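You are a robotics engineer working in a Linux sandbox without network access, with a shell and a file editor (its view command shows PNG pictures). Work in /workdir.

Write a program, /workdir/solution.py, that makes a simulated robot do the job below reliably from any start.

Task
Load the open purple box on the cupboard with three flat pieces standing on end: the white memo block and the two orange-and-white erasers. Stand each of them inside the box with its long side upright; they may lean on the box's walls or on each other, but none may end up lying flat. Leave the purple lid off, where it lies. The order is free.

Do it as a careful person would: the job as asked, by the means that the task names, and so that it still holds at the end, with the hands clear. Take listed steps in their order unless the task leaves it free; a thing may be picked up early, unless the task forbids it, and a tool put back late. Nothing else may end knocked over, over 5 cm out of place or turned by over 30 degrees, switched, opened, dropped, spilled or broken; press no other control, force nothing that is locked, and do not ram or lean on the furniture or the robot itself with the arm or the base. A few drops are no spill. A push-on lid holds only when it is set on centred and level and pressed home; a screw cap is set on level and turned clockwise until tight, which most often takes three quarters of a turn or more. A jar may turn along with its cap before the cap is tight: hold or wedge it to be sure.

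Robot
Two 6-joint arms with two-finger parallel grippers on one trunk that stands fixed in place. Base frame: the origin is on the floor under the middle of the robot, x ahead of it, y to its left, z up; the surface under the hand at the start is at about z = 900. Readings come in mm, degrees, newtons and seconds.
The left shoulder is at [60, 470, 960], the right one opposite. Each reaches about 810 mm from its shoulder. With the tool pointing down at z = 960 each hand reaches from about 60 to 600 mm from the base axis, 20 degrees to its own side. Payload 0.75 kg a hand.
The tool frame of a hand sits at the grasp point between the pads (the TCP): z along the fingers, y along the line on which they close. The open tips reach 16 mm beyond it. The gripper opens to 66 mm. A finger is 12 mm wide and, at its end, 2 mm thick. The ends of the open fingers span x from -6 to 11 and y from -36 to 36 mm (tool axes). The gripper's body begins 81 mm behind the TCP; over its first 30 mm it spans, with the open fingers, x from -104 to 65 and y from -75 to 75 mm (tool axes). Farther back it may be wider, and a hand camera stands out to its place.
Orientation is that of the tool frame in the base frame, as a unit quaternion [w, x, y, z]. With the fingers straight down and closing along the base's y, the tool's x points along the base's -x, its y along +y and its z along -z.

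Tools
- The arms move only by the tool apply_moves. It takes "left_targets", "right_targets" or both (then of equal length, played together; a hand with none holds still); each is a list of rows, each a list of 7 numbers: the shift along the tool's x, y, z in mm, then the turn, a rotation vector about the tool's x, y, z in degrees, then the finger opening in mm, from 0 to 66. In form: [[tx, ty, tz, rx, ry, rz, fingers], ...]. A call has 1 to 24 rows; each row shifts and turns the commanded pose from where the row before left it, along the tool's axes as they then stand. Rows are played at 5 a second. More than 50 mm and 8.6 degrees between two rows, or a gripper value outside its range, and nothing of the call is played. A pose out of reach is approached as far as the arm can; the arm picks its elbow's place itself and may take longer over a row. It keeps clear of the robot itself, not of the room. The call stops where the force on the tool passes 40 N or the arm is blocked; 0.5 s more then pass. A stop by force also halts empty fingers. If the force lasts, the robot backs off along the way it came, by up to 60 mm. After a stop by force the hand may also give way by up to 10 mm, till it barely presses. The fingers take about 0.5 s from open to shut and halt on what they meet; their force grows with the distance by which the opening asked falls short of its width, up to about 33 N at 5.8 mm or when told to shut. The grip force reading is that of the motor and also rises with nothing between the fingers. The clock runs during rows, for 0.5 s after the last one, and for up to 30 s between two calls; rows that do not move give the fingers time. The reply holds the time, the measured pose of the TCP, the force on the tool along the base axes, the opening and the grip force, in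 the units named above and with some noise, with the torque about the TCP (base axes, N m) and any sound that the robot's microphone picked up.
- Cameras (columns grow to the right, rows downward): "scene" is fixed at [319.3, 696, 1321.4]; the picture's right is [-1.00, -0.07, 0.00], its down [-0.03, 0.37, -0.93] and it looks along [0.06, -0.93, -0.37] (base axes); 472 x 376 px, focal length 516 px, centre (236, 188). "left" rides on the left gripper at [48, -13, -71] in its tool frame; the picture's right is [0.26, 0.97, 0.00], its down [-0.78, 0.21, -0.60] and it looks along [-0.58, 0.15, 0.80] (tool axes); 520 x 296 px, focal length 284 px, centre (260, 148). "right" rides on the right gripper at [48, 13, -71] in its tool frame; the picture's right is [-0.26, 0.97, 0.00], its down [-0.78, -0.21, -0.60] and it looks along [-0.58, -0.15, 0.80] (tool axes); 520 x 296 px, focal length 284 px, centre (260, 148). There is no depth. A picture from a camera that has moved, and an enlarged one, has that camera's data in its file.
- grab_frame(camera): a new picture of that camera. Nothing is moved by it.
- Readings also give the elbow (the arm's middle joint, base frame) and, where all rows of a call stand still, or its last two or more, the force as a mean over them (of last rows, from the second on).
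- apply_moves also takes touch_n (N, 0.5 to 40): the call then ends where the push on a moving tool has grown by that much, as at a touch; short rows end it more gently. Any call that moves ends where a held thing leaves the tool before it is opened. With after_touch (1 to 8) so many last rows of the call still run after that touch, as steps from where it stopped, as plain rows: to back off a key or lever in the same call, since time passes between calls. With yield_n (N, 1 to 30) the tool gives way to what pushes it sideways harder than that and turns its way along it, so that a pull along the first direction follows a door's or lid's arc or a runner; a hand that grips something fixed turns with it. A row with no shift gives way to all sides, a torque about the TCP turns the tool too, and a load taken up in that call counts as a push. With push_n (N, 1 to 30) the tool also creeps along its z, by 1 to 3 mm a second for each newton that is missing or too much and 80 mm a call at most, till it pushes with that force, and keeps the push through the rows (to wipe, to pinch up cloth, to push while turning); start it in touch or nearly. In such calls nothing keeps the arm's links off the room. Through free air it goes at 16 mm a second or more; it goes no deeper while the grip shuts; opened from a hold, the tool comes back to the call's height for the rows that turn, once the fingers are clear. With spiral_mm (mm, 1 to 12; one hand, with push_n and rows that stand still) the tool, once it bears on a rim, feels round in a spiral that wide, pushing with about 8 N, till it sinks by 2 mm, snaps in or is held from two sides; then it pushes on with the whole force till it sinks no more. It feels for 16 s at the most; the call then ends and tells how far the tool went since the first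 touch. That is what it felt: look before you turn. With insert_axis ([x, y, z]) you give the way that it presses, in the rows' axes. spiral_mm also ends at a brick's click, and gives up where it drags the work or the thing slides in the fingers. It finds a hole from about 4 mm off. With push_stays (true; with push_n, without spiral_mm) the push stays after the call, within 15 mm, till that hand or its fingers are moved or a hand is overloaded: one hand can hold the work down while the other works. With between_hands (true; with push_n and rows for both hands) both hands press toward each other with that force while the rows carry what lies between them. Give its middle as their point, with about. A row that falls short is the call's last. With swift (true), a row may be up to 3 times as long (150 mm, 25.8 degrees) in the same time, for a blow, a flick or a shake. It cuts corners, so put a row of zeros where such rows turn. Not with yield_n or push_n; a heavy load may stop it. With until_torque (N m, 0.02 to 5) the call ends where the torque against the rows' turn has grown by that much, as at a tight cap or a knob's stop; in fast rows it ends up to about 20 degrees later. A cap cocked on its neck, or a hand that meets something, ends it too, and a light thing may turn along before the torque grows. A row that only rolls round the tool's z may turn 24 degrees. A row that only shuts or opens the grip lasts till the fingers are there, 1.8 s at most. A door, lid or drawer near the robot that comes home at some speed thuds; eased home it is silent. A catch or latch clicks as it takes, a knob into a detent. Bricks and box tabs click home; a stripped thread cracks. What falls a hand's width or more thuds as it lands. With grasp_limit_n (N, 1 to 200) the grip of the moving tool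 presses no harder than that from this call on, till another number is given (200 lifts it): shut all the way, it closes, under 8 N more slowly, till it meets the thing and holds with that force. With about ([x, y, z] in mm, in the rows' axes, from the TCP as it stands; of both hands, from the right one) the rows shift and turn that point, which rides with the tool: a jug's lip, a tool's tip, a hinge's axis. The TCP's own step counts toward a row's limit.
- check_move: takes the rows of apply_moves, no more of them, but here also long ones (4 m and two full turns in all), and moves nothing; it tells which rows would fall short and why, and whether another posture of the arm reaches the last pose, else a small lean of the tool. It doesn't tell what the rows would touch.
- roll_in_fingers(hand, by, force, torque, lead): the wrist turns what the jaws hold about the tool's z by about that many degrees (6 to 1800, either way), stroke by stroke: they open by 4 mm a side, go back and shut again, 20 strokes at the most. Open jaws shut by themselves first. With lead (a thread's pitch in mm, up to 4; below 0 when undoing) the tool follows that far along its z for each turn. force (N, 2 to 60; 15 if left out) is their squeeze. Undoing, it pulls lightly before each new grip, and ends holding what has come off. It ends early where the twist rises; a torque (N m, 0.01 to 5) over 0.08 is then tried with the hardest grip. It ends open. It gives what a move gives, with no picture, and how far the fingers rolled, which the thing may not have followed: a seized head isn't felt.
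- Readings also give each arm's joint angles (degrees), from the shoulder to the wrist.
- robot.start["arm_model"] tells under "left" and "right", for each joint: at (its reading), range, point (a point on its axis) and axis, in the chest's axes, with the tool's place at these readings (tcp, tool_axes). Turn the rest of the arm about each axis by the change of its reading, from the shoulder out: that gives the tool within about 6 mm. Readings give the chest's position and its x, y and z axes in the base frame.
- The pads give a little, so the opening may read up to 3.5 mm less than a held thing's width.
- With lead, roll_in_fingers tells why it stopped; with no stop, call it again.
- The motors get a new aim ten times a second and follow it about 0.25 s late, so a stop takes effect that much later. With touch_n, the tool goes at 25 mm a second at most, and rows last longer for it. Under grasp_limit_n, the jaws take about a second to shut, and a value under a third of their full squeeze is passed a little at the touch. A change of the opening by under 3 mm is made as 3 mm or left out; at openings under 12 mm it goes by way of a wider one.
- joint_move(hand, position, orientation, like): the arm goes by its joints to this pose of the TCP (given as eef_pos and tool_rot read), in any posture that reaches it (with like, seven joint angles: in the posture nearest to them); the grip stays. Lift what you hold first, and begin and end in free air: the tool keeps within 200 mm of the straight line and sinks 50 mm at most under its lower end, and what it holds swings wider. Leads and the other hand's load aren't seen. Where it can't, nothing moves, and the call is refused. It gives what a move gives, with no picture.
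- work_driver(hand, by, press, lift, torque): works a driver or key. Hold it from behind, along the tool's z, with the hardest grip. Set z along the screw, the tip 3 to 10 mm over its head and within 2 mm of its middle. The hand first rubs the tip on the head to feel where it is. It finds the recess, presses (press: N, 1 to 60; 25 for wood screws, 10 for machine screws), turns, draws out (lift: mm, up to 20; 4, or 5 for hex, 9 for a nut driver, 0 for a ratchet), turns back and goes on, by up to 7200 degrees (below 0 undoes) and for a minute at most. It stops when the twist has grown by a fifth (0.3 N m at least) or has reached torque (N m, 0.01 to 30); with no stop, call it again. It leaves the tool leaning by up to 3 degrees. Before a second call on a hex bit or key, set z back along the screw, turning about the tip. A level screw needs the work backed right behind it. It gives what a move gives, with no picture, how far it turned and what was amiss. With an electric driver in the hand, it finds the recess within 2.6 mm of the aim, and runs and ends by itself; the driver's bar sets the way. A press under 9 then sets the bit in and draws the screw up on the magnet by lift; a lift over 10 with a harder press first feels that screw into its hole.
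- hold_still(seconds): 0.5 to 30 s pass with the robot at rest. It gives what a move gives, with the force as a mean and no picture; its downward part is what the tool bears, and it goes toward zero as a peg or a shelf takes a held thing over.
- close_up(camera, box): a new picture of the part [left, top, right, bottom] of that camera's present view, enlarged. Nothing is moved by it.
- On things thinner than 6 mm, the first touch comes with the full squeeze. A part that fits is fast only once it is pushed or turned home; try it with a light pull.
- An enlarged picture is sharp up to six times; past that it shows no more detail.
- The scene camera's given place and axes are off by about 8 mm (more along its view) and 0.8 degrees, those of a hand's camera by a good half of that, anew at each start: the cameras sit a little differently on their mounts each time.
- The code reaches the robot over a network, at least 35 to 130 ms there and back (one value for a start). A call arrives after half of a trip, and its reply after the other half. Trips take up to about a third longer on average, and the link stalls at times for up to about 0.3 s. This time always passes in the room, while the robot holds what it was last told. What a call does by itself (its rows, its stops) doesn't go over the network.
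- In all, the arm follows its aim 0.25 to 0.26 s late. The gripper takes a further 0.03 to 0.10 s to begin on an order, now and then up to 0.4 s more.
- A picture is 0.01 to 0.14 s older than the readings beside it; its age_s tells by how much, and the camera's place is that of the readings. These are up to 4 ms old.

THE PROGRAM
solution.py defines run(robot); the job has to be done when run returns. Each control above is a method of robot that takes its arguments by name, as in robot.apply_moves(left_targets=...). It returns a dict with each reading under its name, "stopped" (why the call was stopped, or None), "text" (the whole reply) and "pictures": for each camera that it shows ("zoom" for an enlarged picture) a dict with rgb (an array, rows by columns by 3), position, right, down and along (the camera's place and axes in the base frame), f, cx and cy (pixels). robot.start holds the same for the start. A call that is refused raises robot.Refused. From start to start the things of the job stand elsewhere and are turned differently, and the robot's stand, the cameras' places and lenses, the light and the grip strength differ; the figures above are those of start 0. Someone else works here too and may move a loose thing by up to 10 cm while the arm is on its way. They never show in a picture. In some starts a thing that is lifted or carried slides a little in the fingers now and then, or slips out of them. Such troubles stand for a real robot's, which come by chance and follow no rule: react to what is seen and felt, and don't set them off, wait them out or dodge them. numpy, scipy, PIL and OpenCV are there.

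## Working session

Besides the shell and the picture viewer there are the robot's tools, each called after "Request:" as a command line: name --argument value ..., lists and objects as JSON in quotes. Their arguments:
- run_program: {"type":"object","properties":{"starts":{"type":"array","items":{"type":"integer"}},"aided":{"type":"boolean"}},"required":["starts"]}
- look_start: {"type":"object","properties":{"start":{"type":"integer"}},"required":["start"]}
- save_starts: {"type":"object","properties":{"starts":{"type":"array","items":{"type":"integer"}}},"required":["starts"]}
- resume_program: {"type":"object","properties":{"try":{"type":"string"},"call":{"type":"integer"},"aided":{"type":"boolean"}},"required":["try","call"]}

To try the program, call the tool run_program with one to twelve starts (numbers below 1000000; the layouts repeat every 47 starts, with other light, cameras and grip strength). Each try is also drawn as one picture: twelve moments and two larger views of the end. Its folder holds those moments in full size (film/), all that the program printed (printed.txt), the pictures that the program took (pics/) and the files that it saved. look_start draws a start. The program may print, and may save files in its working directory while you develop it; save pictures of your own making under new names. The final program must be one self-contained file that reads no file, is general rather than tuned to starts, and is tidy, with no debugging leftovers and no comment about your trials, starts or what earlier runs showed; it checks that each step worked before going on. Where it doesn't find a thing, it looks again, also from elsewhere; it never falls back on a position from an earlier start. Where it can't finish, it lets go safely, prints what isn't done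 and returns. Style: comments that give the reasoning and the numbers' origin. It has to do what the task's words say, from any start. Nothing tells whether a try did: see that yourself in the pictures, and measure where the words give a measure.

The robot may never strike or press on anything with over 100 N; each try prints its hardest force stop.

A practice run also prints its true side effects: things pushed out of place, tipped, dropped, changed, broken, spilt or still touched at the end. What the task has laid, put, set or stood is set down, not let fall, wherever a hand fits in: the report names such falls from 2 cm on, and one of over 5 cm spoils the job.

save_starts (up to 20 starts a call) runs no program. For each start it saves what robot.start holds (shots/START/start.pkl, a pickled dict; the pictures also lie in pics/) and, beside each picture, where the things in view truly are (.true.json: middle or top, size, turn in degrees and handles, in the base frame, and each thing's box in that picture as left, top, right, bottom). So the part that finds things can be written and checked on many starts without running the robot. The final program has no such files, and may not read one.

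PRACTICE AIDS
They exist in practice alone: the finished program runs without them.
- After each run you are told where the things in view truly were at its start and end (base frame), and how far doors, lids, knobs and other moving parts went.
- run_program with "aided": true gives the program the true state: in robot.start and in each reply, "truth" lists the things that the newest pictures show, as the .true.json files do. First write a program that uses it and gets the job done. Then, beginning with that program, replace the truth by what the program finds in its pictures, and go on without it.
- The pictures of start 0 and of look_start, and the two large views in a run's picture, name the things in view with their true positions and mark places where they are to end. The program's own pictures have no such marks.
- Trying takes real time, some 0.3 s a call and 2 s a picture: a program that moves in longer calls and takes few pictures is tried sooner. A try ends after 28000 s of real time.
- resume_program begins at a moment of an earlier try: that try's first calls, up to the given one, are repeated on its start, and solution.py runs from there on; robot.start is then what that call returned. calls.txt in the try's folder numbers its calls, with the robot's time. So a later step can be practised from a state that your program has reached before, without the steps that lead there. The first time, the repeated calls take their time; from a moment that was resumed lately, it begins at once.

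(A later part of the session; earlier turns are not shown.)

```bash
cd /workdir; ls; ls runs; wc -l src/*.py; cat src/a_head.py src/b_shapes.py src/c_vision.py
```

```text
build.sh
chk.py
dev
lg.sh
mont.py
pics
runs
shots
solution.py
src
start0
summ.py
tile.py
002_start0
003_start0
004_start0
004_start11
004_start13
005_start0
006_start7
007_start7
008_start7
009_start13
009_start7
010_start13
010_start7
011_start0
011_start13
011_start19
011_start4
012_start0
  101 src/a_head.py
   60 src/b_shapes.py
  297 src/c_vision.py
  213 src/d_arm.py
   84 src/e_world.py
  275 src/f_plan.py
  237 src/g_scout.py
  292 src/h_job.py
 1559 total
"""Stand the memo block and the two erasers on end in the open purple box.

A piece that lies flat is pinched across its width near one end, with the hand leaning towards
the other end.  Rolled over by half a turn and leant a little further, the same grasp holds the
piece upright, and the fingers stay above the box's rim while it is set down.

The joint readings are off by some degrees, so each arm is first calibrated by looking at the box
from several postures, and every grasp and placing is aimed from a fresh, close picture.

Lengths are in mm and angles in degrees.  A pose is a 4 x 4 matrix, in the base frame unless its
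name or description says otherwise.
"""
import functools
import itertools
from collections import namedtuple

import cv2
import numpy as np
from scipy.spatial.transform import Rotation

TABLE = 900.0           # height of the cupboard's top, from the robot's description
AREA = np.array([(250, -400), (800, 450)])      # corners of what the arms can reach at that height
DEG = np.pi / 180


class Trouble(Exception):
    """A step did not work; the message says what was seen or felt."""


# ----------------------------------------------------------------------------------- geometry

def rot_y(angle):
    c, s = np.cos(angle * DEG), np.sin(angle * DEG)
    return np.array([[c, 0, s], [0, 1, 0], [-s, 0, c]])


def rot_z(angle):
    c, s = np.cos(angle * DEG), np.sin(angle * DEG)
    return np.array([[c, -s, 0], [s, c, 0], [0, 0, 1]])


def turn(vector):
    return Rotation.from_rotvec(vector, degrees=True).as_matrix()


def turn_vector(rotation):
    return Rotation.from_matrix(rotation).as_rotvec(degrees=True)


def pose(rotation=np.eye(3), place=(0, 0, 0)):
    matrix = np.eye(4)
    matrix[:3, :3], matrix[:3, 3] = rotation, place
    return matrix


def inverse(frame):
    return pose(frame[:3, :3].T, -frame[:3, :3].T @ frame[:3, 3])


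def carry(frame, points):
    """Points given in the frame, in the axes that the frame itself is given in."""
    return points @ frame[:3, :3].T + frame[:3, 3]


def shifted(frame, shift):
    return pose(frame[:3, :3], frame[:3, 3] + shift)


def nudged(frame, change):
    """The frame shifted by change[:3] and turned about its own origin by change[3:]."""
    return pose(turn(change[3:]) @ frame[:3, :3], frame[:3, 3] + change[:3])


def difference(frame, start):
    """The change that nudges start onto frame."""
    return np.r_[frame[:3, 3] - start[:3, 3], turn_vector(frame[:3, :3] @ start[:3, :3].T)]


def both_blocks(rotation):
    """Turns a change (shift and turn) into other axes."""
    return np.kron(np.eye(2), rotation)


def bearing(vector):
    return np.arctan2(vector[1], vector[0]) / DEG


def wrapped(angle, period=360):
    return (angle + period / 2) % period - period / 2


def ramp(value, zero, one):
    return np.clip((value - zero) / (one - zero), 0, 1)


def tool_pose(place, heading, tilt, roll=0):
    """Fingers down, then leant by tilt to point along heading; the camera is underneath at
    roll 0 and on top at roll 180."""
    return pose(rot_z(heading) @ rot_y(180 - tilt) @ rot_z(roll), place)


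# ------------------------------------------------------------------------------------- shapes
# Sizes were measured by fitting these models to enlarged pictures.  The frame of a thing sits in
# its middle, with x along its length and z across its thickness (the box's: upwards).

def rounded_rectangle(width, depth, radius, steps=4):
    arc = np.linspace(0, np.pi / 2, steps)
    corners = [(1, 1), (-1, 1), (-1, -1), (1, -1)]
    return np.vstack([np.c_[x * (width / 2 - radius) + radius * np.cos(arc + i * np.pi / 2),
                            y * (depth / 2 - radius) + radius * np.sin(arc + i * np.pi / 2)]
                      for i, (x, y) in enumerate(corners)])


def layers(*rings):
    """Corner points of a solid from (outline, height) pairs."""
    return np.vstack([np.c_[ring, np.full(len(ring), height)] for ring, height in rings])


def cuboid(size):
    return np.array(list(itertools.product((-.5, .5), repeat=3))) * size


def rounded_cuboid(size, radius):
    length, width, thickness = size
    rings = []
    for end, angle in itertools.product((-1, 1), (0, 45 * DEG, 90 * DEG)):
        inset = radius * (1 - np.cos(angle))
        rings.append((rounded_rectangle(length - 2 * inset, width - 2 * inset, radius - inset + .01, 3),
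                      end * (thickness / 2 - radius + radius * np.sin(angle))))
    return layers(*rings)


# size: the bounding box; hull: corner points; colour: of the hull's outline;
# symmetry: the turn about z after which it looks the same; sleeve: a band round it, or None.
Kind = namedtuple("Kind", "name size hull colour symmetry sleeve")
Sleeve = namedtuple("Sleeve", "section start end")

BOX_WALL, BOX_FLOOR, BOX_CORNER = 3.0, 4.0, 7.7
BOX = Kind("box", np.array([100, 102, 58.5]),
           layers((rounded_rectangle(100, 102, BOX_CORNER), 29.25), (rounded_rectangle(100, 102, BOX_CORNER), -24.35),
                  (rounded_rectangle(97.1, 99.1, 6.2), -27.8), (rounded_rectangle(90.2, 92.2, 2.8), -29.25)),
           "purple", 180, None)
MEMO = Kind("memo block", np.array([82, 58, 14.2]), cuboid([82, 58, 14.2]), "white", 180, None)
ERASER = Kind("eraser", np.array([61.6, 22, 11.6]), rounded_cuboid([61.6, 21.6, 11.2], 1.5), "white", 360,
              Sleeve(np.array([(11, 5.8), (-11, 5.8), (-11, -5.8), (11, -5.8)]), -29.3, 8.3))
# A dropped eraser may come to rest on its narrow side.
ERASER_ON_EDGE = ERASER._replace(size=ERASER.size[[0, 2, 1]], hull=ERASER.hull[:, [0, 2, 1]],
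                                 sleeve=ERASER.sleeve._replace(section=ERASER.sleeve.section[::-1, ::-1]))


def lying(kind, x, y, yaw):
    return pose(rot_z(yaw), (x, y, TABLE + kind.size[2] / 2))


def finger(side, opening):
    """Corner points of a finger in the tool frame, as the hand camera shows it: a wedge."""
    sections = [(16, (-1.05, 8.9), (0, 1.8)), (-30, (-17.2, 18.1), (4.3, 21.9)),
                (-50, (-24.2, 22.1), (6.2, 30.6))]
    return np.array([(x, side * (opening / 2 + y), z) for z, xs, ys in sections for x in xs for y in ys])


# ------------------------------------------------------------------------------------- vision

def camera_frame(shot):
    """The camera's pose as the robot reports it (x right, y down, z along the view)."""
    left, _, right = np.linalg.svd(np.array([shot["right"], shot["down"], shot["along"]]).T)
    return pose(left @ right, shot["position"])


def sample(image, pixels):
    return cv2.remap(image, pixels[..., 0].astype(np.float32), pixels[..., 1].astype(np.float32),
                     cv2.INTER_LINEAR, borderMode=cv2.BORDER_REPLICATE)


def fill_hull(mask, pixels, value=1):
    hull = cv2.convexHull(np.clip(pixels, -9000, 9000).astype(np.float32))
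    cv2.fillConvexPoly(mask, np.round(hull * 8).astype(np.int32), value, shift=3)


def chroma(rgb):
    """Red and blue against green, as logarithms, which shadows hardly change; and brightness."""
    smooth = cv2.GaussianBlur(rgb, (0, 0), .8)
    logs = np.log(smooth + 4)
    return logs[..., 0] - logs[..., 1], logs[..., 2] - logs[..., 1], smooth.max(2)


class Picture:
    """A picture with a map (0 to 1) for each colour of the job, and of what is hidden."""

    WOOD = np.array([.16, -.33])    # chroma of the cupboard under neutral light

    def __init__(self, shot, cast=None):
        self.rgb = shot["rgb"].astype(np.float32)
        self.focal = shot["f"]
        self.centre = np.array([shot["cx"], shot["cy"]]) - .5
        self.hidden = np.zeros(self.rgb.shape[:2], np.float32)
        self.joints = self.camera = None      # the arm's joints and the camera's pose, set by the arm
        red, blue, value = chroma(self.rgb)
        # The wood tells the camera's colour cast and exposure.
        wood = (red > .04) & (red < .33) & (blue < -.18) & (blue > -.55) & (value > 50)
        enough = wood.sum() > 2000
        if cast is None:
            cast = np.array([np.median(red[wood]), np.median(blue[wood])]) - self.WOOD if enough else np.zeros(2)
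        self.cast = cast
        red, blue = red - cast[0], blue - cast[1]
        value = value / (np.median(value[wood]) if enough else 100)
        # White reads (-.06, -.02), orange (.65, -1.3), purple (.25, .38); shadowed white leans
        # halfway to the wood.  The fingers are under .4 of the wood's brightness.
        maps = dict(white=ramp(blue - red, -.5, -.2) * ramp(red + blue, .45, .2) * ramp(value, .15, .28),
                    orange=ramp(red - blue, .75, 1.3) * ramp(red, .25, .45),
                    purple=ramp(red + blue, 0, .4) * ramp(blue, -.15, .1),
                    wood=ramp(red - blue, .2, .35) * ramp(red - blue, 1.1, .9) * ramp(red, .02, .08),
                    dark=ramp(value, .62, .38))
        maps["bright"] = maps["white"] * ramp(value, .55, .8)    # the memo's top, unlike grey things
        self.colour = {name: image.astype(np.float32) for name, image in maps.items()}

    def project(self, points):
        """Pixels of points given in the camera's frame."""
        return points[..., :2] / np.maximum(points[..., 2:], 1) * self.focal + self.centre

    def inside(self, pixels, margin=0):
        return ((pixels >= margin) & (pixels <= np.array(self.hidden.shape[::-1]) - 1 - margin)).all(-1)

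    def hide(self, points, margin=2, window=None):
        """Marks what a convex solid (camera's frame) covers, but for a window in it."""
        mask = np.zeros(self.hidden.shape, np.uint8)
        fill_hull(mask, self.project(points))
        if window is not None:
            fill_hull(mask, self.project(window), 0)
        self.hidden = np.maximum(self.hidden, cv2.dilate(mask, np.ones((2 * margin + 1,) * 2, np.uint8)))


def along_edges(picture, starts, ends, inner):
    """Points every few pixels along edges (camera's frame), with the picture's normals that point
    away from the pixel inner."""
    first, last = picture.project(starts), picture.project(ends)
    lengths = np.linalg.norm(last - first, axis=1) + 1e-9
    normals = (last - first)[:, ::-1] * [1, -1] / lengths[:, None]
    normals *= np.sign(((first - inner) * normals).sum(1))[:, None]
    total = np.r_[0, np.cumsum(lengths)]
    marks = np.arange(1, total[-1], max(4, total[-1] / 600))
    edge = np.searchsorted(total, marks, "right") - 1
    share = ((marks - total[edge]) / lengths[edge])[:, None]
    near, far = starts[edge], ends[edge]
    share = share / far[:, 2:] / ((1 - share) / near[:, 2:] + share / far[:, 2:])   # perspective
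    return near + share * (far - near), normals[edge]


def silhouette(picture, points):
    pixels = picture.project(points)
    ring = points[cv2.convexHull(pixels.astype(np.float32), returnPoints=False).ravel()]
    return along_edges(picture, ring, np.roll(ring, -1, 0), pixels.mean(0))


def outlines(picture, kind, seen):
    """(colour, points, normals) of each outline that the thing shows at the pose seen."""
    points, normals = silhouette(picture, carry(seen, kind.hull))
    if kind.sleeve is None:
        return [(kind.colour, points, normals)]
    section, start, end = kind.sleeve
    along = carry(inverse(seen), points)[:, 0]
    bare = (along < start - .5) | (along > end + 1)
    found = [(kind.colour, points[bare], normals[bare])]
    # The sleeve's outline is the border of those of its faces that look towards the camera.
    count = len(section)
    rings = [carry(seen, np.c_[np.full(count, x), section]) for x in (start, end)]
    step = np.roll(section, -1, 0) - section
    facing = ((inverse(seen)[1:3, 3] - section) * step[:, ::-1] * [1, -1]).sum(1) > 0
    faces, rims = np.flatnonzero(facing), np.flatnonzero(facing != np.roll(facing, 1))
    if len(faces):
        starts = np.vstack([rings[0][faces], rings[1][faces], rings[0][rims]])
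        ends = np.vstack([rings[0][(faces + 1) % count], rings[1][(faces + 1) % count], rings[1][rims]])
        found.append(("orange", *along_edges(picture, starts, ends, picture.project(starts).mean(0))))
    return found


def find_edges(picture, colour, points, normals, reach):
    """Where the colour ends, within reach pixels along each normal.  Returns the places, which of
    them were found, and which could have been (in view and not hidden)."""
    pixels = picture.project(points)
    steps = np.arange(-reach - 3, reach + 4.)
    lines = pixels[:, None] + normals[:, None] * steps[:, None]
    at = np.arange(3, len(steps) - 3)

    def fall(profile):
        sums = np.cumsum(np.concatenate([0 * profile[:, :1], profile], 1), 1)
        return (sums[:, at] - sums[:, at - 3] - sums[:, at + 4] + sums[:, at + 1]) / 3

    drop = fall(sample(picture.colour[colour], lines))
    if reach <= 4:
        # A shadowed face takes on the wood's hue; this near the outline any contrast will do.
        drop += .45 * ramp(np.linalg.norm(fall(np.log(sample(picture.rgb, lines) + 8)), axis=2), .05, .3)
    best = np.argmax(drop * (1 - .3 * (steps[at] / (reach + .1)) ** 2), 1)
    edges = pixels + normals * steps[at][best][:, None]
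    # To a fraction of a pixel: how much of a short line across the edge has the inner colour.
    across = np.arange(-3.5, 3.6, .5)[:, None]
    for _ in range(2):
        line = sample(picture.rgb, edges[:, None] + normals[:, None] * across)
        outer = line[:, -3:].mean(1)
        contrast = line[:, :3].mean(1) - outer
        strength = (contrast ** 2).sum(1) + 1e-6
        share = np.clip(((line[:, 2:-2] - outer[:, None]) * contrast[:, None]).sum(2) / strength[:, None], -.2, 1.2)
        edges = edges + normals * np.clip((share.mean(1) - .5) * 5.5, -1.5, 1.5)[:, None]

    def in_view(places):
        covered = sample(picture.hidden, places[:, None] + normals[:, None] * across[::7]).max(1)
        return picture.inside(places, 4) & (covered < .5)

    visible = in_view(pixels)
    return edges, visible & in_view(edges) & (drop[np.arange(len(best)), best] > .35) & (strength > 80), visible


# seen: the thing's pose in the camera's frame; weight: the inverse covariance of a change of it;
# match: the share of its visible outline that lies on an edge; shown: the share that is visible.
Fit = namedtuple("Fit", "seen weight match shown")


def fit_outline(picture, trace, guess, spread, reaches):
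    """Moves the outlines trace(pose) onto the picture's edges, narrowing the search pass by pass.
    spread is the covariance of the guess.  Returns None if hardly any edge is found."""
    seen, prior = guess, np.linalg.inv(spread)
    for reach in reaches:
        parts = [(points, normals, *find_edges(picture, colour, points, normals, reach))
                 for colour, points, normals in trace(seen) if len(points)]
        if not parts:
            return None
        points, normals, edges, found, visible = (np.concatenate(column) for column in zip(*parts))
        if found.sum() < 8:
            return None
        own, normals, edges = carry(inverse(seen), points[found]), normals[found], edges[found]
        for _ in range(3):
            points = carry(seen, own)
            miss = ((edges - picture.project(points)) * normals).sum(1)
            depth = points[:, 2:]
            slope = np.c_[normals, -(normals * points[:, :2]).sum(1) / depth[:, 0]] * picture.focal / depth
            slope = np.c_[slope, np.cross(points - seen[:3, 3], slope) * DEG]
            # An edge point is good to .3 px, but neighbours err alike: count twenty at the most.
            trust = min(1, 20 / len(miss)) / .3 ** 2 / (1 + (miss / max(.5, reach / 4)) ** 2)
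            weight = slope.T @ (slope * trust[:, None])
            seen = nudged(seen, np.linalg.solve(weight + prior, slope.T @ (trust * miss) - prior @ difference(seen, guess)))
    # On an edge means within a pixel, or within the .3 mm to which the models are true.
    on_edge = np.abs(miss) < max(1, .3 * picture.focal / np.median(depth))
    return Fit(seen, weight, on_edge.sum() / visible.sum(), visible.mean())


def fit_thing(picture, kind, guess, spread, slack):
    """Fits a thing whose guessed outline may be up to slack mm off."""
    first = np.clip(slack * picture.focal / guess[2, 3], 3, 40)
    reaches = np.round(np.geomspace(first, 2, 7)).astype(int)
    return fit_outline(picture, lambda seen: outlines(picture, kind, seen), guess, spread, [reaches[0], *reaches])


def fit_mount(picture, mount, opening):
    """The camera's pose in the tool frame, from where the fingertips are in its picture."""
    def trace(tool):
        for side in (-1, 1):
            points, normals = silhouette(picture, carry(tool, finger(side, opening)))
            tip = carry(inverse(tool), points)[:, 2] > -18      # farther back the wedge is not true
            yield "dark", points[tip], normals[tip]

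    # The description gives about 4 mm and half a degree for the mount's error.
    fit = fit_outline(picture, trace, inverse(mount), np.diag([3, 3, 3, .5, .5, .5]) ** 2, (25, 20, 12, 8, 5, 3, 3, 2))
    return inverse(fit.seen) if fit and fit.match > .5 else None


class Overhead:
    """A picture redrawn on a level plane as seen from above, where a thing has one size everywhere."""

    def __init__(self, picture, height, low, high, cell):
        self.picture, self.height, self.low, self.cell = picture, height, np.array(low, float), cell
        xs, ys = np.meshgrid(*(np.arange(a, b, cell) for a, b in zip(low, high)))
        points = carry(inverse(picture.camera), np.dstack([xs, ys, np.full(xs.shape, height)]))
        self.pixels = picture.project(points)
        self.known = (picture.inside(self.pixels) & (points[..., 2] > 20)
                      & (sample(picture.hidden, self.pixels) < .5))

    def colour(self, name, unknown):
        return np.where(self.known, sample(self.picture.colour[name], self.pixels), unknown).astype(np.float32)

    def cells(self, points):
        """Where points appear on the plane, looking from the camera."""
        eye = self.picture.camera[:3, 3]
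        rays = points - eye
        return (eye[:2] + rays[:, :2] * (self.height - eye[2]) / np.minimum(rays[:, 2:], -1) - self.low) / self.cell

    def scores(self, kind, place):
        """How well the thing, looking as it would at place, fits each cell: (score, yaw) maps.
        The score is the share of its colours inside its outline less that just outside."""
        middle = self.cells(lying(kind, *place, 0)[None, :3, 3])[0]
        solids = [(self.colour("bright" if kind is MEMO else kind.colour, .4), kind.hull)]
        if kind.sleeve:
            section, start, end = kind.sleeve
            solids.append((self.colour("orange", .4), layers((section, start), (section, end))[:, [2, 0, 1]]))
        yaws, maps = np.arange(0, 90 if kind is BOX else kind.symmetry, 10), []
        for yaw in yaws:
            drawn = [self.cells(carry(lying(kind, *place, yaw), points)) - middle for _, points in solids]
            half = min(int(np.abs(drawn[0]).max()) + 4, 60)
            stencil = np.zeros((2 * half + 1,) * 2, np.uint8)
            for label, cells in enumerate(drawn, 1):
                fill_hull(stencil, cells + half, label)
            border = (cv2.dilate(stencil, np.ones((5, 5), np.uint8)) > 0) & (stencil == 0)
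            border = border / max(border.sum(), 1)
            maps.append(sum(cv2.filter2D(colour, -1, (stencil == label) / np.count_nonzero(stencil) - border,
                                         borderType=cv2.BORDER_REPLICATE)
                            for label, (colour, _) in enumerate(solids, 1)))
        return np.max(maps, 0), yaws[np.argmax(maps, 0)]


def search(picture, kind, low, high):
    """Poses between the corners low and high where the thing may lie on the cupboard, best first."""
    height, length = TABLE + kind.size[2] / 2, kind.size[0]
    cell = length / 25
    plan = Overhead(picture, height, np.subtract(low, length), np.add(high, length), cell)
    if not plan.known.any():
        return []
    score, _ = plan.scores(kind, plan.low + np.argwhere(plan.known).mean(0)[::-1] * cell)
    found = []
    for _ in range(4):
        _, best, _, spot = cv2.minMaxLoc(score)
        if best < .25:
            break
        cv2.circle(score, spot, 12, -1, -1)
        # How much of its sides a thing shows depends on where it is, so score it again there.
        place = plan.low + np.array(spot) * cell
        near = Overhead(picture, height, place - 1.8 * length, place + 1.8 * length, cell)
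        local, yaws = near.scores(kind, place)
        around = np.zeros(local.shape, np.uint8)
        cv2.circle(around, (len(local) // 2,) * 2, 10, 1, -1)
        _, best, _, spot = cv2.minMaxLoc(local, around)
        place = near.low + np.array(spot) * cell
        if best > .35 and all(np.linalg.norm(place - other[:2, 3]) > kind.size[1] for _, other in found):
            found.append((best, lying(kind, *place, yaws[spot[::-1]])))
    return [place for _, place in sorted(found, key=lambda entry: -entry[0])]


class Chart:
    """Where the cupboard's top is bare wood, by the vote of several pictures."""

    CELL = 3

    def __init__(self, pictures):
        plans = [Overhead(picture, TABLE, *AREA, self.CELL) for picture in pictures]
        wood, views = sum(plan.colour("wood", 0) for plan in plans), sum(plan.known for plan in plans)
        self.bare = cv2.medianBlur((wood > .6 * np.maximum(views, 1)).astype(np.uint8), 5)

    def clear_under(self, piece):
        """The wood that a piece and its shadow hide is bare once it is gone."""
        corners = carry(piece.pose, cuboid(piece.kind.size + 24))
        fill_hull(self.bare, (corners[:, :2] - AREA[0]) / self.CELL)

    def is_bare(self, points):
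        """Whether all under the hull of these points is."""
        cells = (points[:, :2] - AREA[0]) / self.CELL
        mask = np.zeros_like(self.bare)
        fill_hull(mask, cells)
        return (cells > 0).all() and (cells < self.bare.shape[::-1]).all() and self.bare[mask > 0].all()
```

```bash
cd /workdir; cat src/d_arm.py src/e_world.py
```

```text
# ---------------------------------------------------------------------------------------- arm

# Links and joint ranges from robot.start["arm_model"].  The joints are waist, shoulder, elbow,
# forearm roll, wrist pitch and wrist roll, with the signs made alike for both arms.
UPPER_ARM, FOREARM, HAND = np.array([59.55, 0, 300]), 300.0, 200.0
LOWEST = np.array([-175, -104, 2, -175, 5, -175])      # the wrist is kept bent one way, so it never flips
HIGHEST = np.array([175, 70, 178, 175, 126, 175])
STRAIGHT = np.arctan2(UPPER_ARM[0], UPPER_ARM[2]) / DEG       # the elbow's angle at full stretch
WIDE = 66.0                                                   # the fingers' full opening


def friction_lag(reach):
    """Measured less commanded angle of each joint after it has risen, and after it has fallen, as
    measured on these arms; the shoulder's grows with the wrist's level distance from it."""
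    return (np.array([-.16, .002 * reach - .7, -.05, -.25, -.2, -.4]),
            np.array([.16, .0045 * reach + .25, .85, .25, .4, .15]))


def between(start, end, step, angle):
    """Poses along the straight way from start (left out) to end."""
    change = difference(end, start)
    count = int(max(np.linalg.norm(change[:3]) / step, np.linalg.norm(change[3:]) / angle)) + 1
    return [nudged(start, change * (i + 1) / count) for i in range(count)]


class Arm:
    """One arm with its camera.  Poses going in and out are true ones, as far as calibrated."""

    def __init__(self, robot, name):
        self.robot, self.name = robot, name
        self.side = 1 if name == "left" else -1
        self.signs = np.array([-self.side, 1, 1, -self.side, 1, -self.side])
        self.shoulder = np.add(robot.start["chest position"], robot.start["arm_model"][name]["point"][1])
        # What calibration finds: joint offsets, the shoulder's shift, the tool's shift and turn.
        self.errors = np.zeros(15)
        self.lag_errors = np.zeros((2, 6))
        self.read(robot.start)
        self.command, self.opening = self.joints, WIDE
        self.reported_mount = inverse(self.chain(self.joints)[0]) @ camera_frame(robot.start["pictures"][name])
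        self.mount = self.reported_mount
        self.calibrated = False

    # kinematics

    def chain(self, joints):
        """The tool's pose, and how it changes with each joint (6 x 6), for an ideal arm."""
        waist = rot_z(joints[0])
        upper = waist @ rot_y(joints[1])
        fore = upper @ rot_y(joints[2])
        rolled = fore @ rot_z(joints[3])
        hand = rolled @ rot_y(joints[4]) @ rot_z(joints[5])
        elbow = self.shoulder + upper @ UPPER_ARM
        wrist = elbow + fore[:, 2] * FOREARM
        tip = wrist + hand[:, 2] * HAND
        axes = np.array([waist[:, 2], waist[:, 1], waist[:, 1], fore[:, 2], rolled[:, 1], hand[:, 2]])
        pivots = np.array([self.shoulder, self.shoulder, elbow, wrist, wrist, wrist])
        return pose(hand, tip), np.c_[np.cross(axes, tip - pivots) * DEG, axes].T

    def tool(self, joints=None):
        """The true pose of the tool at these readings, or now."""
        ideal = self.chain((self.joints if joints is None else joints) + self.errors[:6])[0]
        return shifted(ideal, self.errors[6:9]) @ nudged(np.eye(4), self.errors[9:])

    def solve(self, target, bend=8):
        """The readings at which the tool is at target, with the elbow bent by at least so much and
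        the other joints off their stops; None if there are none."""
        ideal = shifted(target @ inverse(nudged(np.eye(4), self.errors[9:])), -self.errors[6:9])
        wrist = ideal[:3, 3] - HAND * ideal[:3, 2] - self.shoulder
        upper = np.linalg.norm(UPPER_ARM)
        cosine = (wrist @ wrist - upper ** 2 - FOREARM ** 2) / (2 * upper * FOREARM)
        if not -1 < cosine < np.cos(bend * DEG):
            return None
        elbow = np.arccos(cosine)
        shoulder = (np.arctan2(np.hypot(*wrist[:2]), wrist[2])
                    - np.arctan2(FOREARM * np.sin(elbow), upper + FOREARM * cosine))
        hand = (rot_z(bearing(wrist)) @ rot_y((shoulder + elbow) / DEG)).T @ ideal[:3, :3]
        joints = np.array([bearing(wrist), shoulder / DEG - STRAIGHT, elbow / DEG + STRAIGHT, bearing(hand[:, 2]),
                           np.arccos(np.clip(hand[2, 2], -1, 1)) / DEG, bearing(hand[2] * [-1, 1, 1])])
        joints = wrapped(joints - self.errors[:6])
        return joints if (joints > LOWEST + 2).all() and (joints < HIGHEST - 2).all() else None

    def within_reach(self, target, bend=20):
        """Target, drawn level towards the shoulder as far as it takes to reach it."""
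        wrist = target[:3, 3] - HAND * target[:3, 2]
        inward = rot_z(bearing(wrist - self.shoulder))[:, 0] * -1
        poses = (shifted(target, inward * distance) for distance in range(0, 200, 5))
        return next((near for near in poses if self.solve(near, bend) is not None), None)

    def refined(self, joints, reported):
        """Joint readings come to .1 degree, a millimetre at the tool; its pose tells more."""
        ideal, slope = self.chain(joints)
        weights = np.array([10, 10, 10, 8, 8, 8])
        slope, miss = slope * weights[:, None], difference(reported, ideal) * weights
        return joints + np.linalg.solve(slope.T @ slope + 100 * np.eye(6), slope.T @ miss)

    # moving

    def read(self, reply):
        w, x, y, z = reply[self.name + "_tool_rot"]
        reported = pose(Rotation.from_quat([x, y, z, w]).as_matrix(), reply[self.name + "_eef_pos"])
        self.joints = self.refined(np.delete(reply[self.name + "_joint angles"], 2) * self.signs, reported)
        self.width = reply[self.name + "_opening"]

    def expected_lag(self, joints):
        reach = np.linalg.norm(UPPER_ARM) * np.sin((joints[1] + STRAIGHT) * DEG) + FOREARM * np.sin(sum(joints[1:3]) * DEG)
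        return np.array(friction_lag(reach)) + self.lag_errors

    def send(self, commands, **options):
        """Plays commanded joint angles as rows, split to stay under the limits of a row."""
        poses = [self.chain(self.command)[0]]
        for command in commands:
            poses += between(poses[-1], self.chain(command)[0], 45, 8)
        steps = [inverse(before) @ after for before, after in zip(poses, poses[1:])]
        rows = [np.r_[step[:3, 3], turn_vector(step[:3, :3]), self.opening].tolist() for step in steps]
        for first in range(0, len(rows), 24):
            reply = self.robot.apply_moves(**{self.name + "_targets": rows[first:first + 24]}, **options)
            self.read(reply)
            if reply["stopped"]:
                self.command = self.joints - self.expected_lag(self.joints).mean(0)
                raise Trouble(f"the {self.name} arm stopped: {reply['stopped']}")
        self.command = commands[-1]

    def follow(self, path):
        """Takes the joints through path, each command leading by the joint's friction lag."""
        lag, last, commands = self.joints - self.command, self.joints, []
        driven = np.zeros((2, 6), bool)
        for joints in path:
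            moving = np.array([joints - last > .02, joints - last < -.02])
            ahead = np.select(moving, self.expected_lag(joints), lag)
            if not commands:
                commands.append(last - lag - .8 * (ahead - lag))     # take up the slack first
            commands.append(joints - ahead)
            driven = np.where(moving.any(0), moving, driven)
            lag, last = ahead, joints
        self.send(commands)
        seen = self.joints - self.command - self.expected_lag(self.joints)
        self.lag_errors = np.clip(self.lag_errors + driven * seen, -.6, .6)

    def move(self, target, step=15):
        """In a straight line, by step mm a row."""
        path = [self.solve(way, 3) for way in between(self.tool(), target, step, step / 3)]
        path = [joints for joints in path[:-1] if joints is not None] + path[-1:]
        if path[-1] is None or np.abs(np.diff([self.joints] + path, axis=0)).max() > 45:
            raise Trouble(f"a straight way is out of the {self.name} arm's reach")
        self.follow(path)

    def settle(self, target, within=.7):
        """Corrects until the readings put the tool at target; returns the mm that are left."""
        goal = self.solve(target, 3)
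        for tries in itertools.count():
            miss = difference(target, self.tool())
            left = np.linalg.norm(miss[:3])
            if goal is None or tries == 5 or (left < within and np.linalg.norm(miss[3:]) < 1):
                return left
            # A joint that is nearly right is left alone: turning it back costs more than it gains.
            levers = np.maximum(np.linalg.norm(self.chain(goal)[1][:3], axis=0), 1)
            self.follow([np.where(np.abs(goal - self.joints) * levers > within / 2, goal, self.joints)])

    def swing(self, joints):
        """By the joints, for long ways in free air."""
        count = int(np.abs(joints - self.joints).max() / 5) + 2
        self.follow(np.linspace(self.joints, joints, count)[1:])

    def jump(self, joints):
        """The robot's own joint move, which also brings its command and ours back into step."""
        rising, falling = self.expected_lag(joints)
        command = joints - np.where(joints > self.joints, rising, falling)
        target = self.chain(command)[0]
        try:
            reply = self.robot.joint_move(
                hand=self.name, position=target[:3, 3].tolist(),
                orientation=np.roll(Rotation.from_matrix(target[:3, :3]).as_quat(), 1).tolist(),
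                like=np.insert(command * self.signs, 2, 0).tolist())
        except self.robot.Refused:
            return self.swing(joints)
        self.read(reply)
        self.command = command
        if reply["stopped"]:
            self.command = self.joints - self.expected_lag(self.joints).mean(0)
            raise Trouble(f"the {self.name} arm stopped: {reply['stopped']}")
        self.send([command])       # a still row lets the arm come to rest

    def rest(self):
        """Reads the arm afresh, once all has come to rest."""
        self.read(self.robot.hold_still(seconds=1))

    def grip(self, opening, **options):
        self.opening = float(opening)
        self.send([self.command] * 3, **options)

    # seeing

    def picture(self, whole=None, around=None):
        """A new picture; given the whole view and pixels in it, an enlarged one of these."""
        if whole is None:
            shot = self.robot.grab_frame(camera=self.name)["pictures"][self.name]
        else:
            size = np.array(whole.hidden.shape[::-1])
            low, high = np.clip(around.min(0) - 6, 0, size), np.clip(around.max(0) + 6, 0, size)
            half = size / 2 * np.clip(((high - low) / size).max(), 1 / 6, 1)     # sharp up to six times
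            middle = np.clip((low + high) / 2, half, size - half)
            box = np.r_[middle - half, middle + half].round(1).tolist()
            shot = self.robot.close_up(camera=self.name, box=box)["pictures"]["zoom"]
        picture = Picture(shot, None if whole is None else whole.cast)
        picture.joints = self.refined(self.joints, camera_frame(shot) @ inverse(self.reported_mount))
        picture.camera = self.tool(picture.joints) @ self.mount
        return picture

    def hide_fingers(self, picture):
        for side in (-1, 1):
            picture.hide(carry(inverse(self.mount), finger(side, self.width)))


# -------------------------------------------------------------------------------- calibration

class Thing:
    """The box or a piece, with its pose as last seen."""

    def __init__(self, kind, place):
        self.kind, self.pose = kind, place
        self.spot = None          # its entry in the Survey, while it has not been moved
        self.standing = False     # stands in the box
        self.failed = []          # ways of handling it that went wrong


# whiten: turns a miss of seen into standard deviations; spot: index of the (x, y, yaw) seen.
Sighting = namedtuple("Sighting", "arm joints kind seen whiten spot")


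class Survey:
    """Least squares over all sightings for the arms' errors and the places of the things.
    That things lie level on the cupboard is what pins the arms' errors down."""

    # How large the errors are: joint offsets, the shoulder's shift, the tool's shift and turn.
    ERRORS = np.array([1.5, 1, 1, 3, 2.5, 3, 3, 3, 3, 1, 1, 1, .3, .3, .3])
    # What the model leaves unexplained in a sighting: mm along, and degrees about, the camera's axes.
    FLOOR = np.array([.5, .5, .8, .4, .4, .3])

    def __init__(self, arms):
        self.arms, self.sightings, self.spots, self.cost = arms, [], [], 0

    def adjust(self, passes):
        """Gauss-Newton with Cauchy weights, so that one bad fit can't spoil the rest."""
        count = len(self.ERRORS)
        prior = np.r_[np.tile(self.ERRORS, 2), np.full(3 * len(self.spots), 1e3)] ** -2
        for _ in range(passes):
            errors = np.concatenate([arm.errors for arm in self.arms] + [np.zeros(3 * len(self.spots))])
            normal, pull, self.cost = np.diag(prior), -prior * errors, prior @ errors ** 2
            for arm, joints, kind, seen, whiten, spot in self.sightings:
                tool, place = arm.tool(joints), lying(kind, *self.spots[spot])
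                camera = tool @ arm.mount
                miss = whiten @ difference(seen, inverse(camera) @ place)
                moves = np.c_[arm.chain(joints + arm.errors[:6])[1], np.eye(6)[:, :3], both_blocks(tool[:3, :3])]
                moves[:3] += np.cross(moves[3:].T, place[:3, 3] - tool[:3, 3]).T * DEG
                slope = whiten @ both_blocks(camera[:3, :3].T) @ np.c_[-moves, np.eye(6)[:, [0, 1, 5]]]
                index = np.r_[count * self.arms.index(arm) + np.arange(count), 2 * count + 3 * spot + np.arange(3)]
                trust = 1 / (1 + miss @ miss / 30)
                normal[np.ix_(index, index)] += trust * slope.T @ slope
                pull[index] += trust * slope.T @ miss
                self.cost += 30 * np.log1p(miss @ miss / 30)
            change = np.linalg.solve(normal, pull)
            for arm, part in zip(self.arms, change[:2 * count].reshape(2, -1)):
                arm.errors = arm.errors + part
            self.spots = list(self.spots + change[2 * count:].reshape(-1, 3))

    def add(self, arm, picture, thing, fit):
        """Takes in a sighting and sets the thing's pose from it."""
        place, weight, turned = picture.camera @ fit.seen, fit.weight, np.eye(4)
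        if thing.spot is not None:
            # The fit may have turned a symmetric thing round; the box is square to within its walls.
            off = self.spots[thing.spot][2] - bearing(place[:, 0])
            turned = pose(rot_z(off - wrapped(off, 90 if thing.kind is BOX else thing.kind.symmetry)))
        seen = fit.seen @ turned
        spread = np.linalg.inv(weight + 1e-4 * np.eye(6)) + np.diag(self.FLOOR ** 2)
        whiten = np.linalg.cholesky(np.linalg.inv(spread)).T
        before = [arm.errors for arm in self.arms], self.spots, self.cost
        for spot in (thing.spot, None):
            if spot is None:
                thing.spot = len(self.spots)
                self.spots = self.spots + [np.r_[place[:2, 3], bearing((place @ turned)[:, 0])]]
            self.sightings.append(Sighting(arm, picture.joints, thing.kind, seen, whiten, thing.spot))
            self.adjust(3 if arm.calibrated else 8)
            if spot is None or self.cost < before[2] + 25:
                break
            # It does not square with the earlier ones, so the thing has been moved: a new spot.
            self.sightings.pop()
            for each, errors in zip(self.arms, before[0]):
                each.errors = errors
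            self.spots = before[1]
        # Near this posture the picture is the better guide; the survey fills in what it leaves open.
        picture.camera = arm.tool(picture.joints) @ arm.mount
        expected = inverse(picture.camera) @ lying(thing.kind, *self.spots[thing.spot])
        leeway = np.diag((1.5 * self.FLOOR) ** -2)
        seen = nudged(expected, np.linalg.solve(weight + leeway, weight @ difference(seen, expected)))
        thing.pose = picture.camera @ seen @ (inverse(turned) if thing.kind is BOX else np.eye(4))
```

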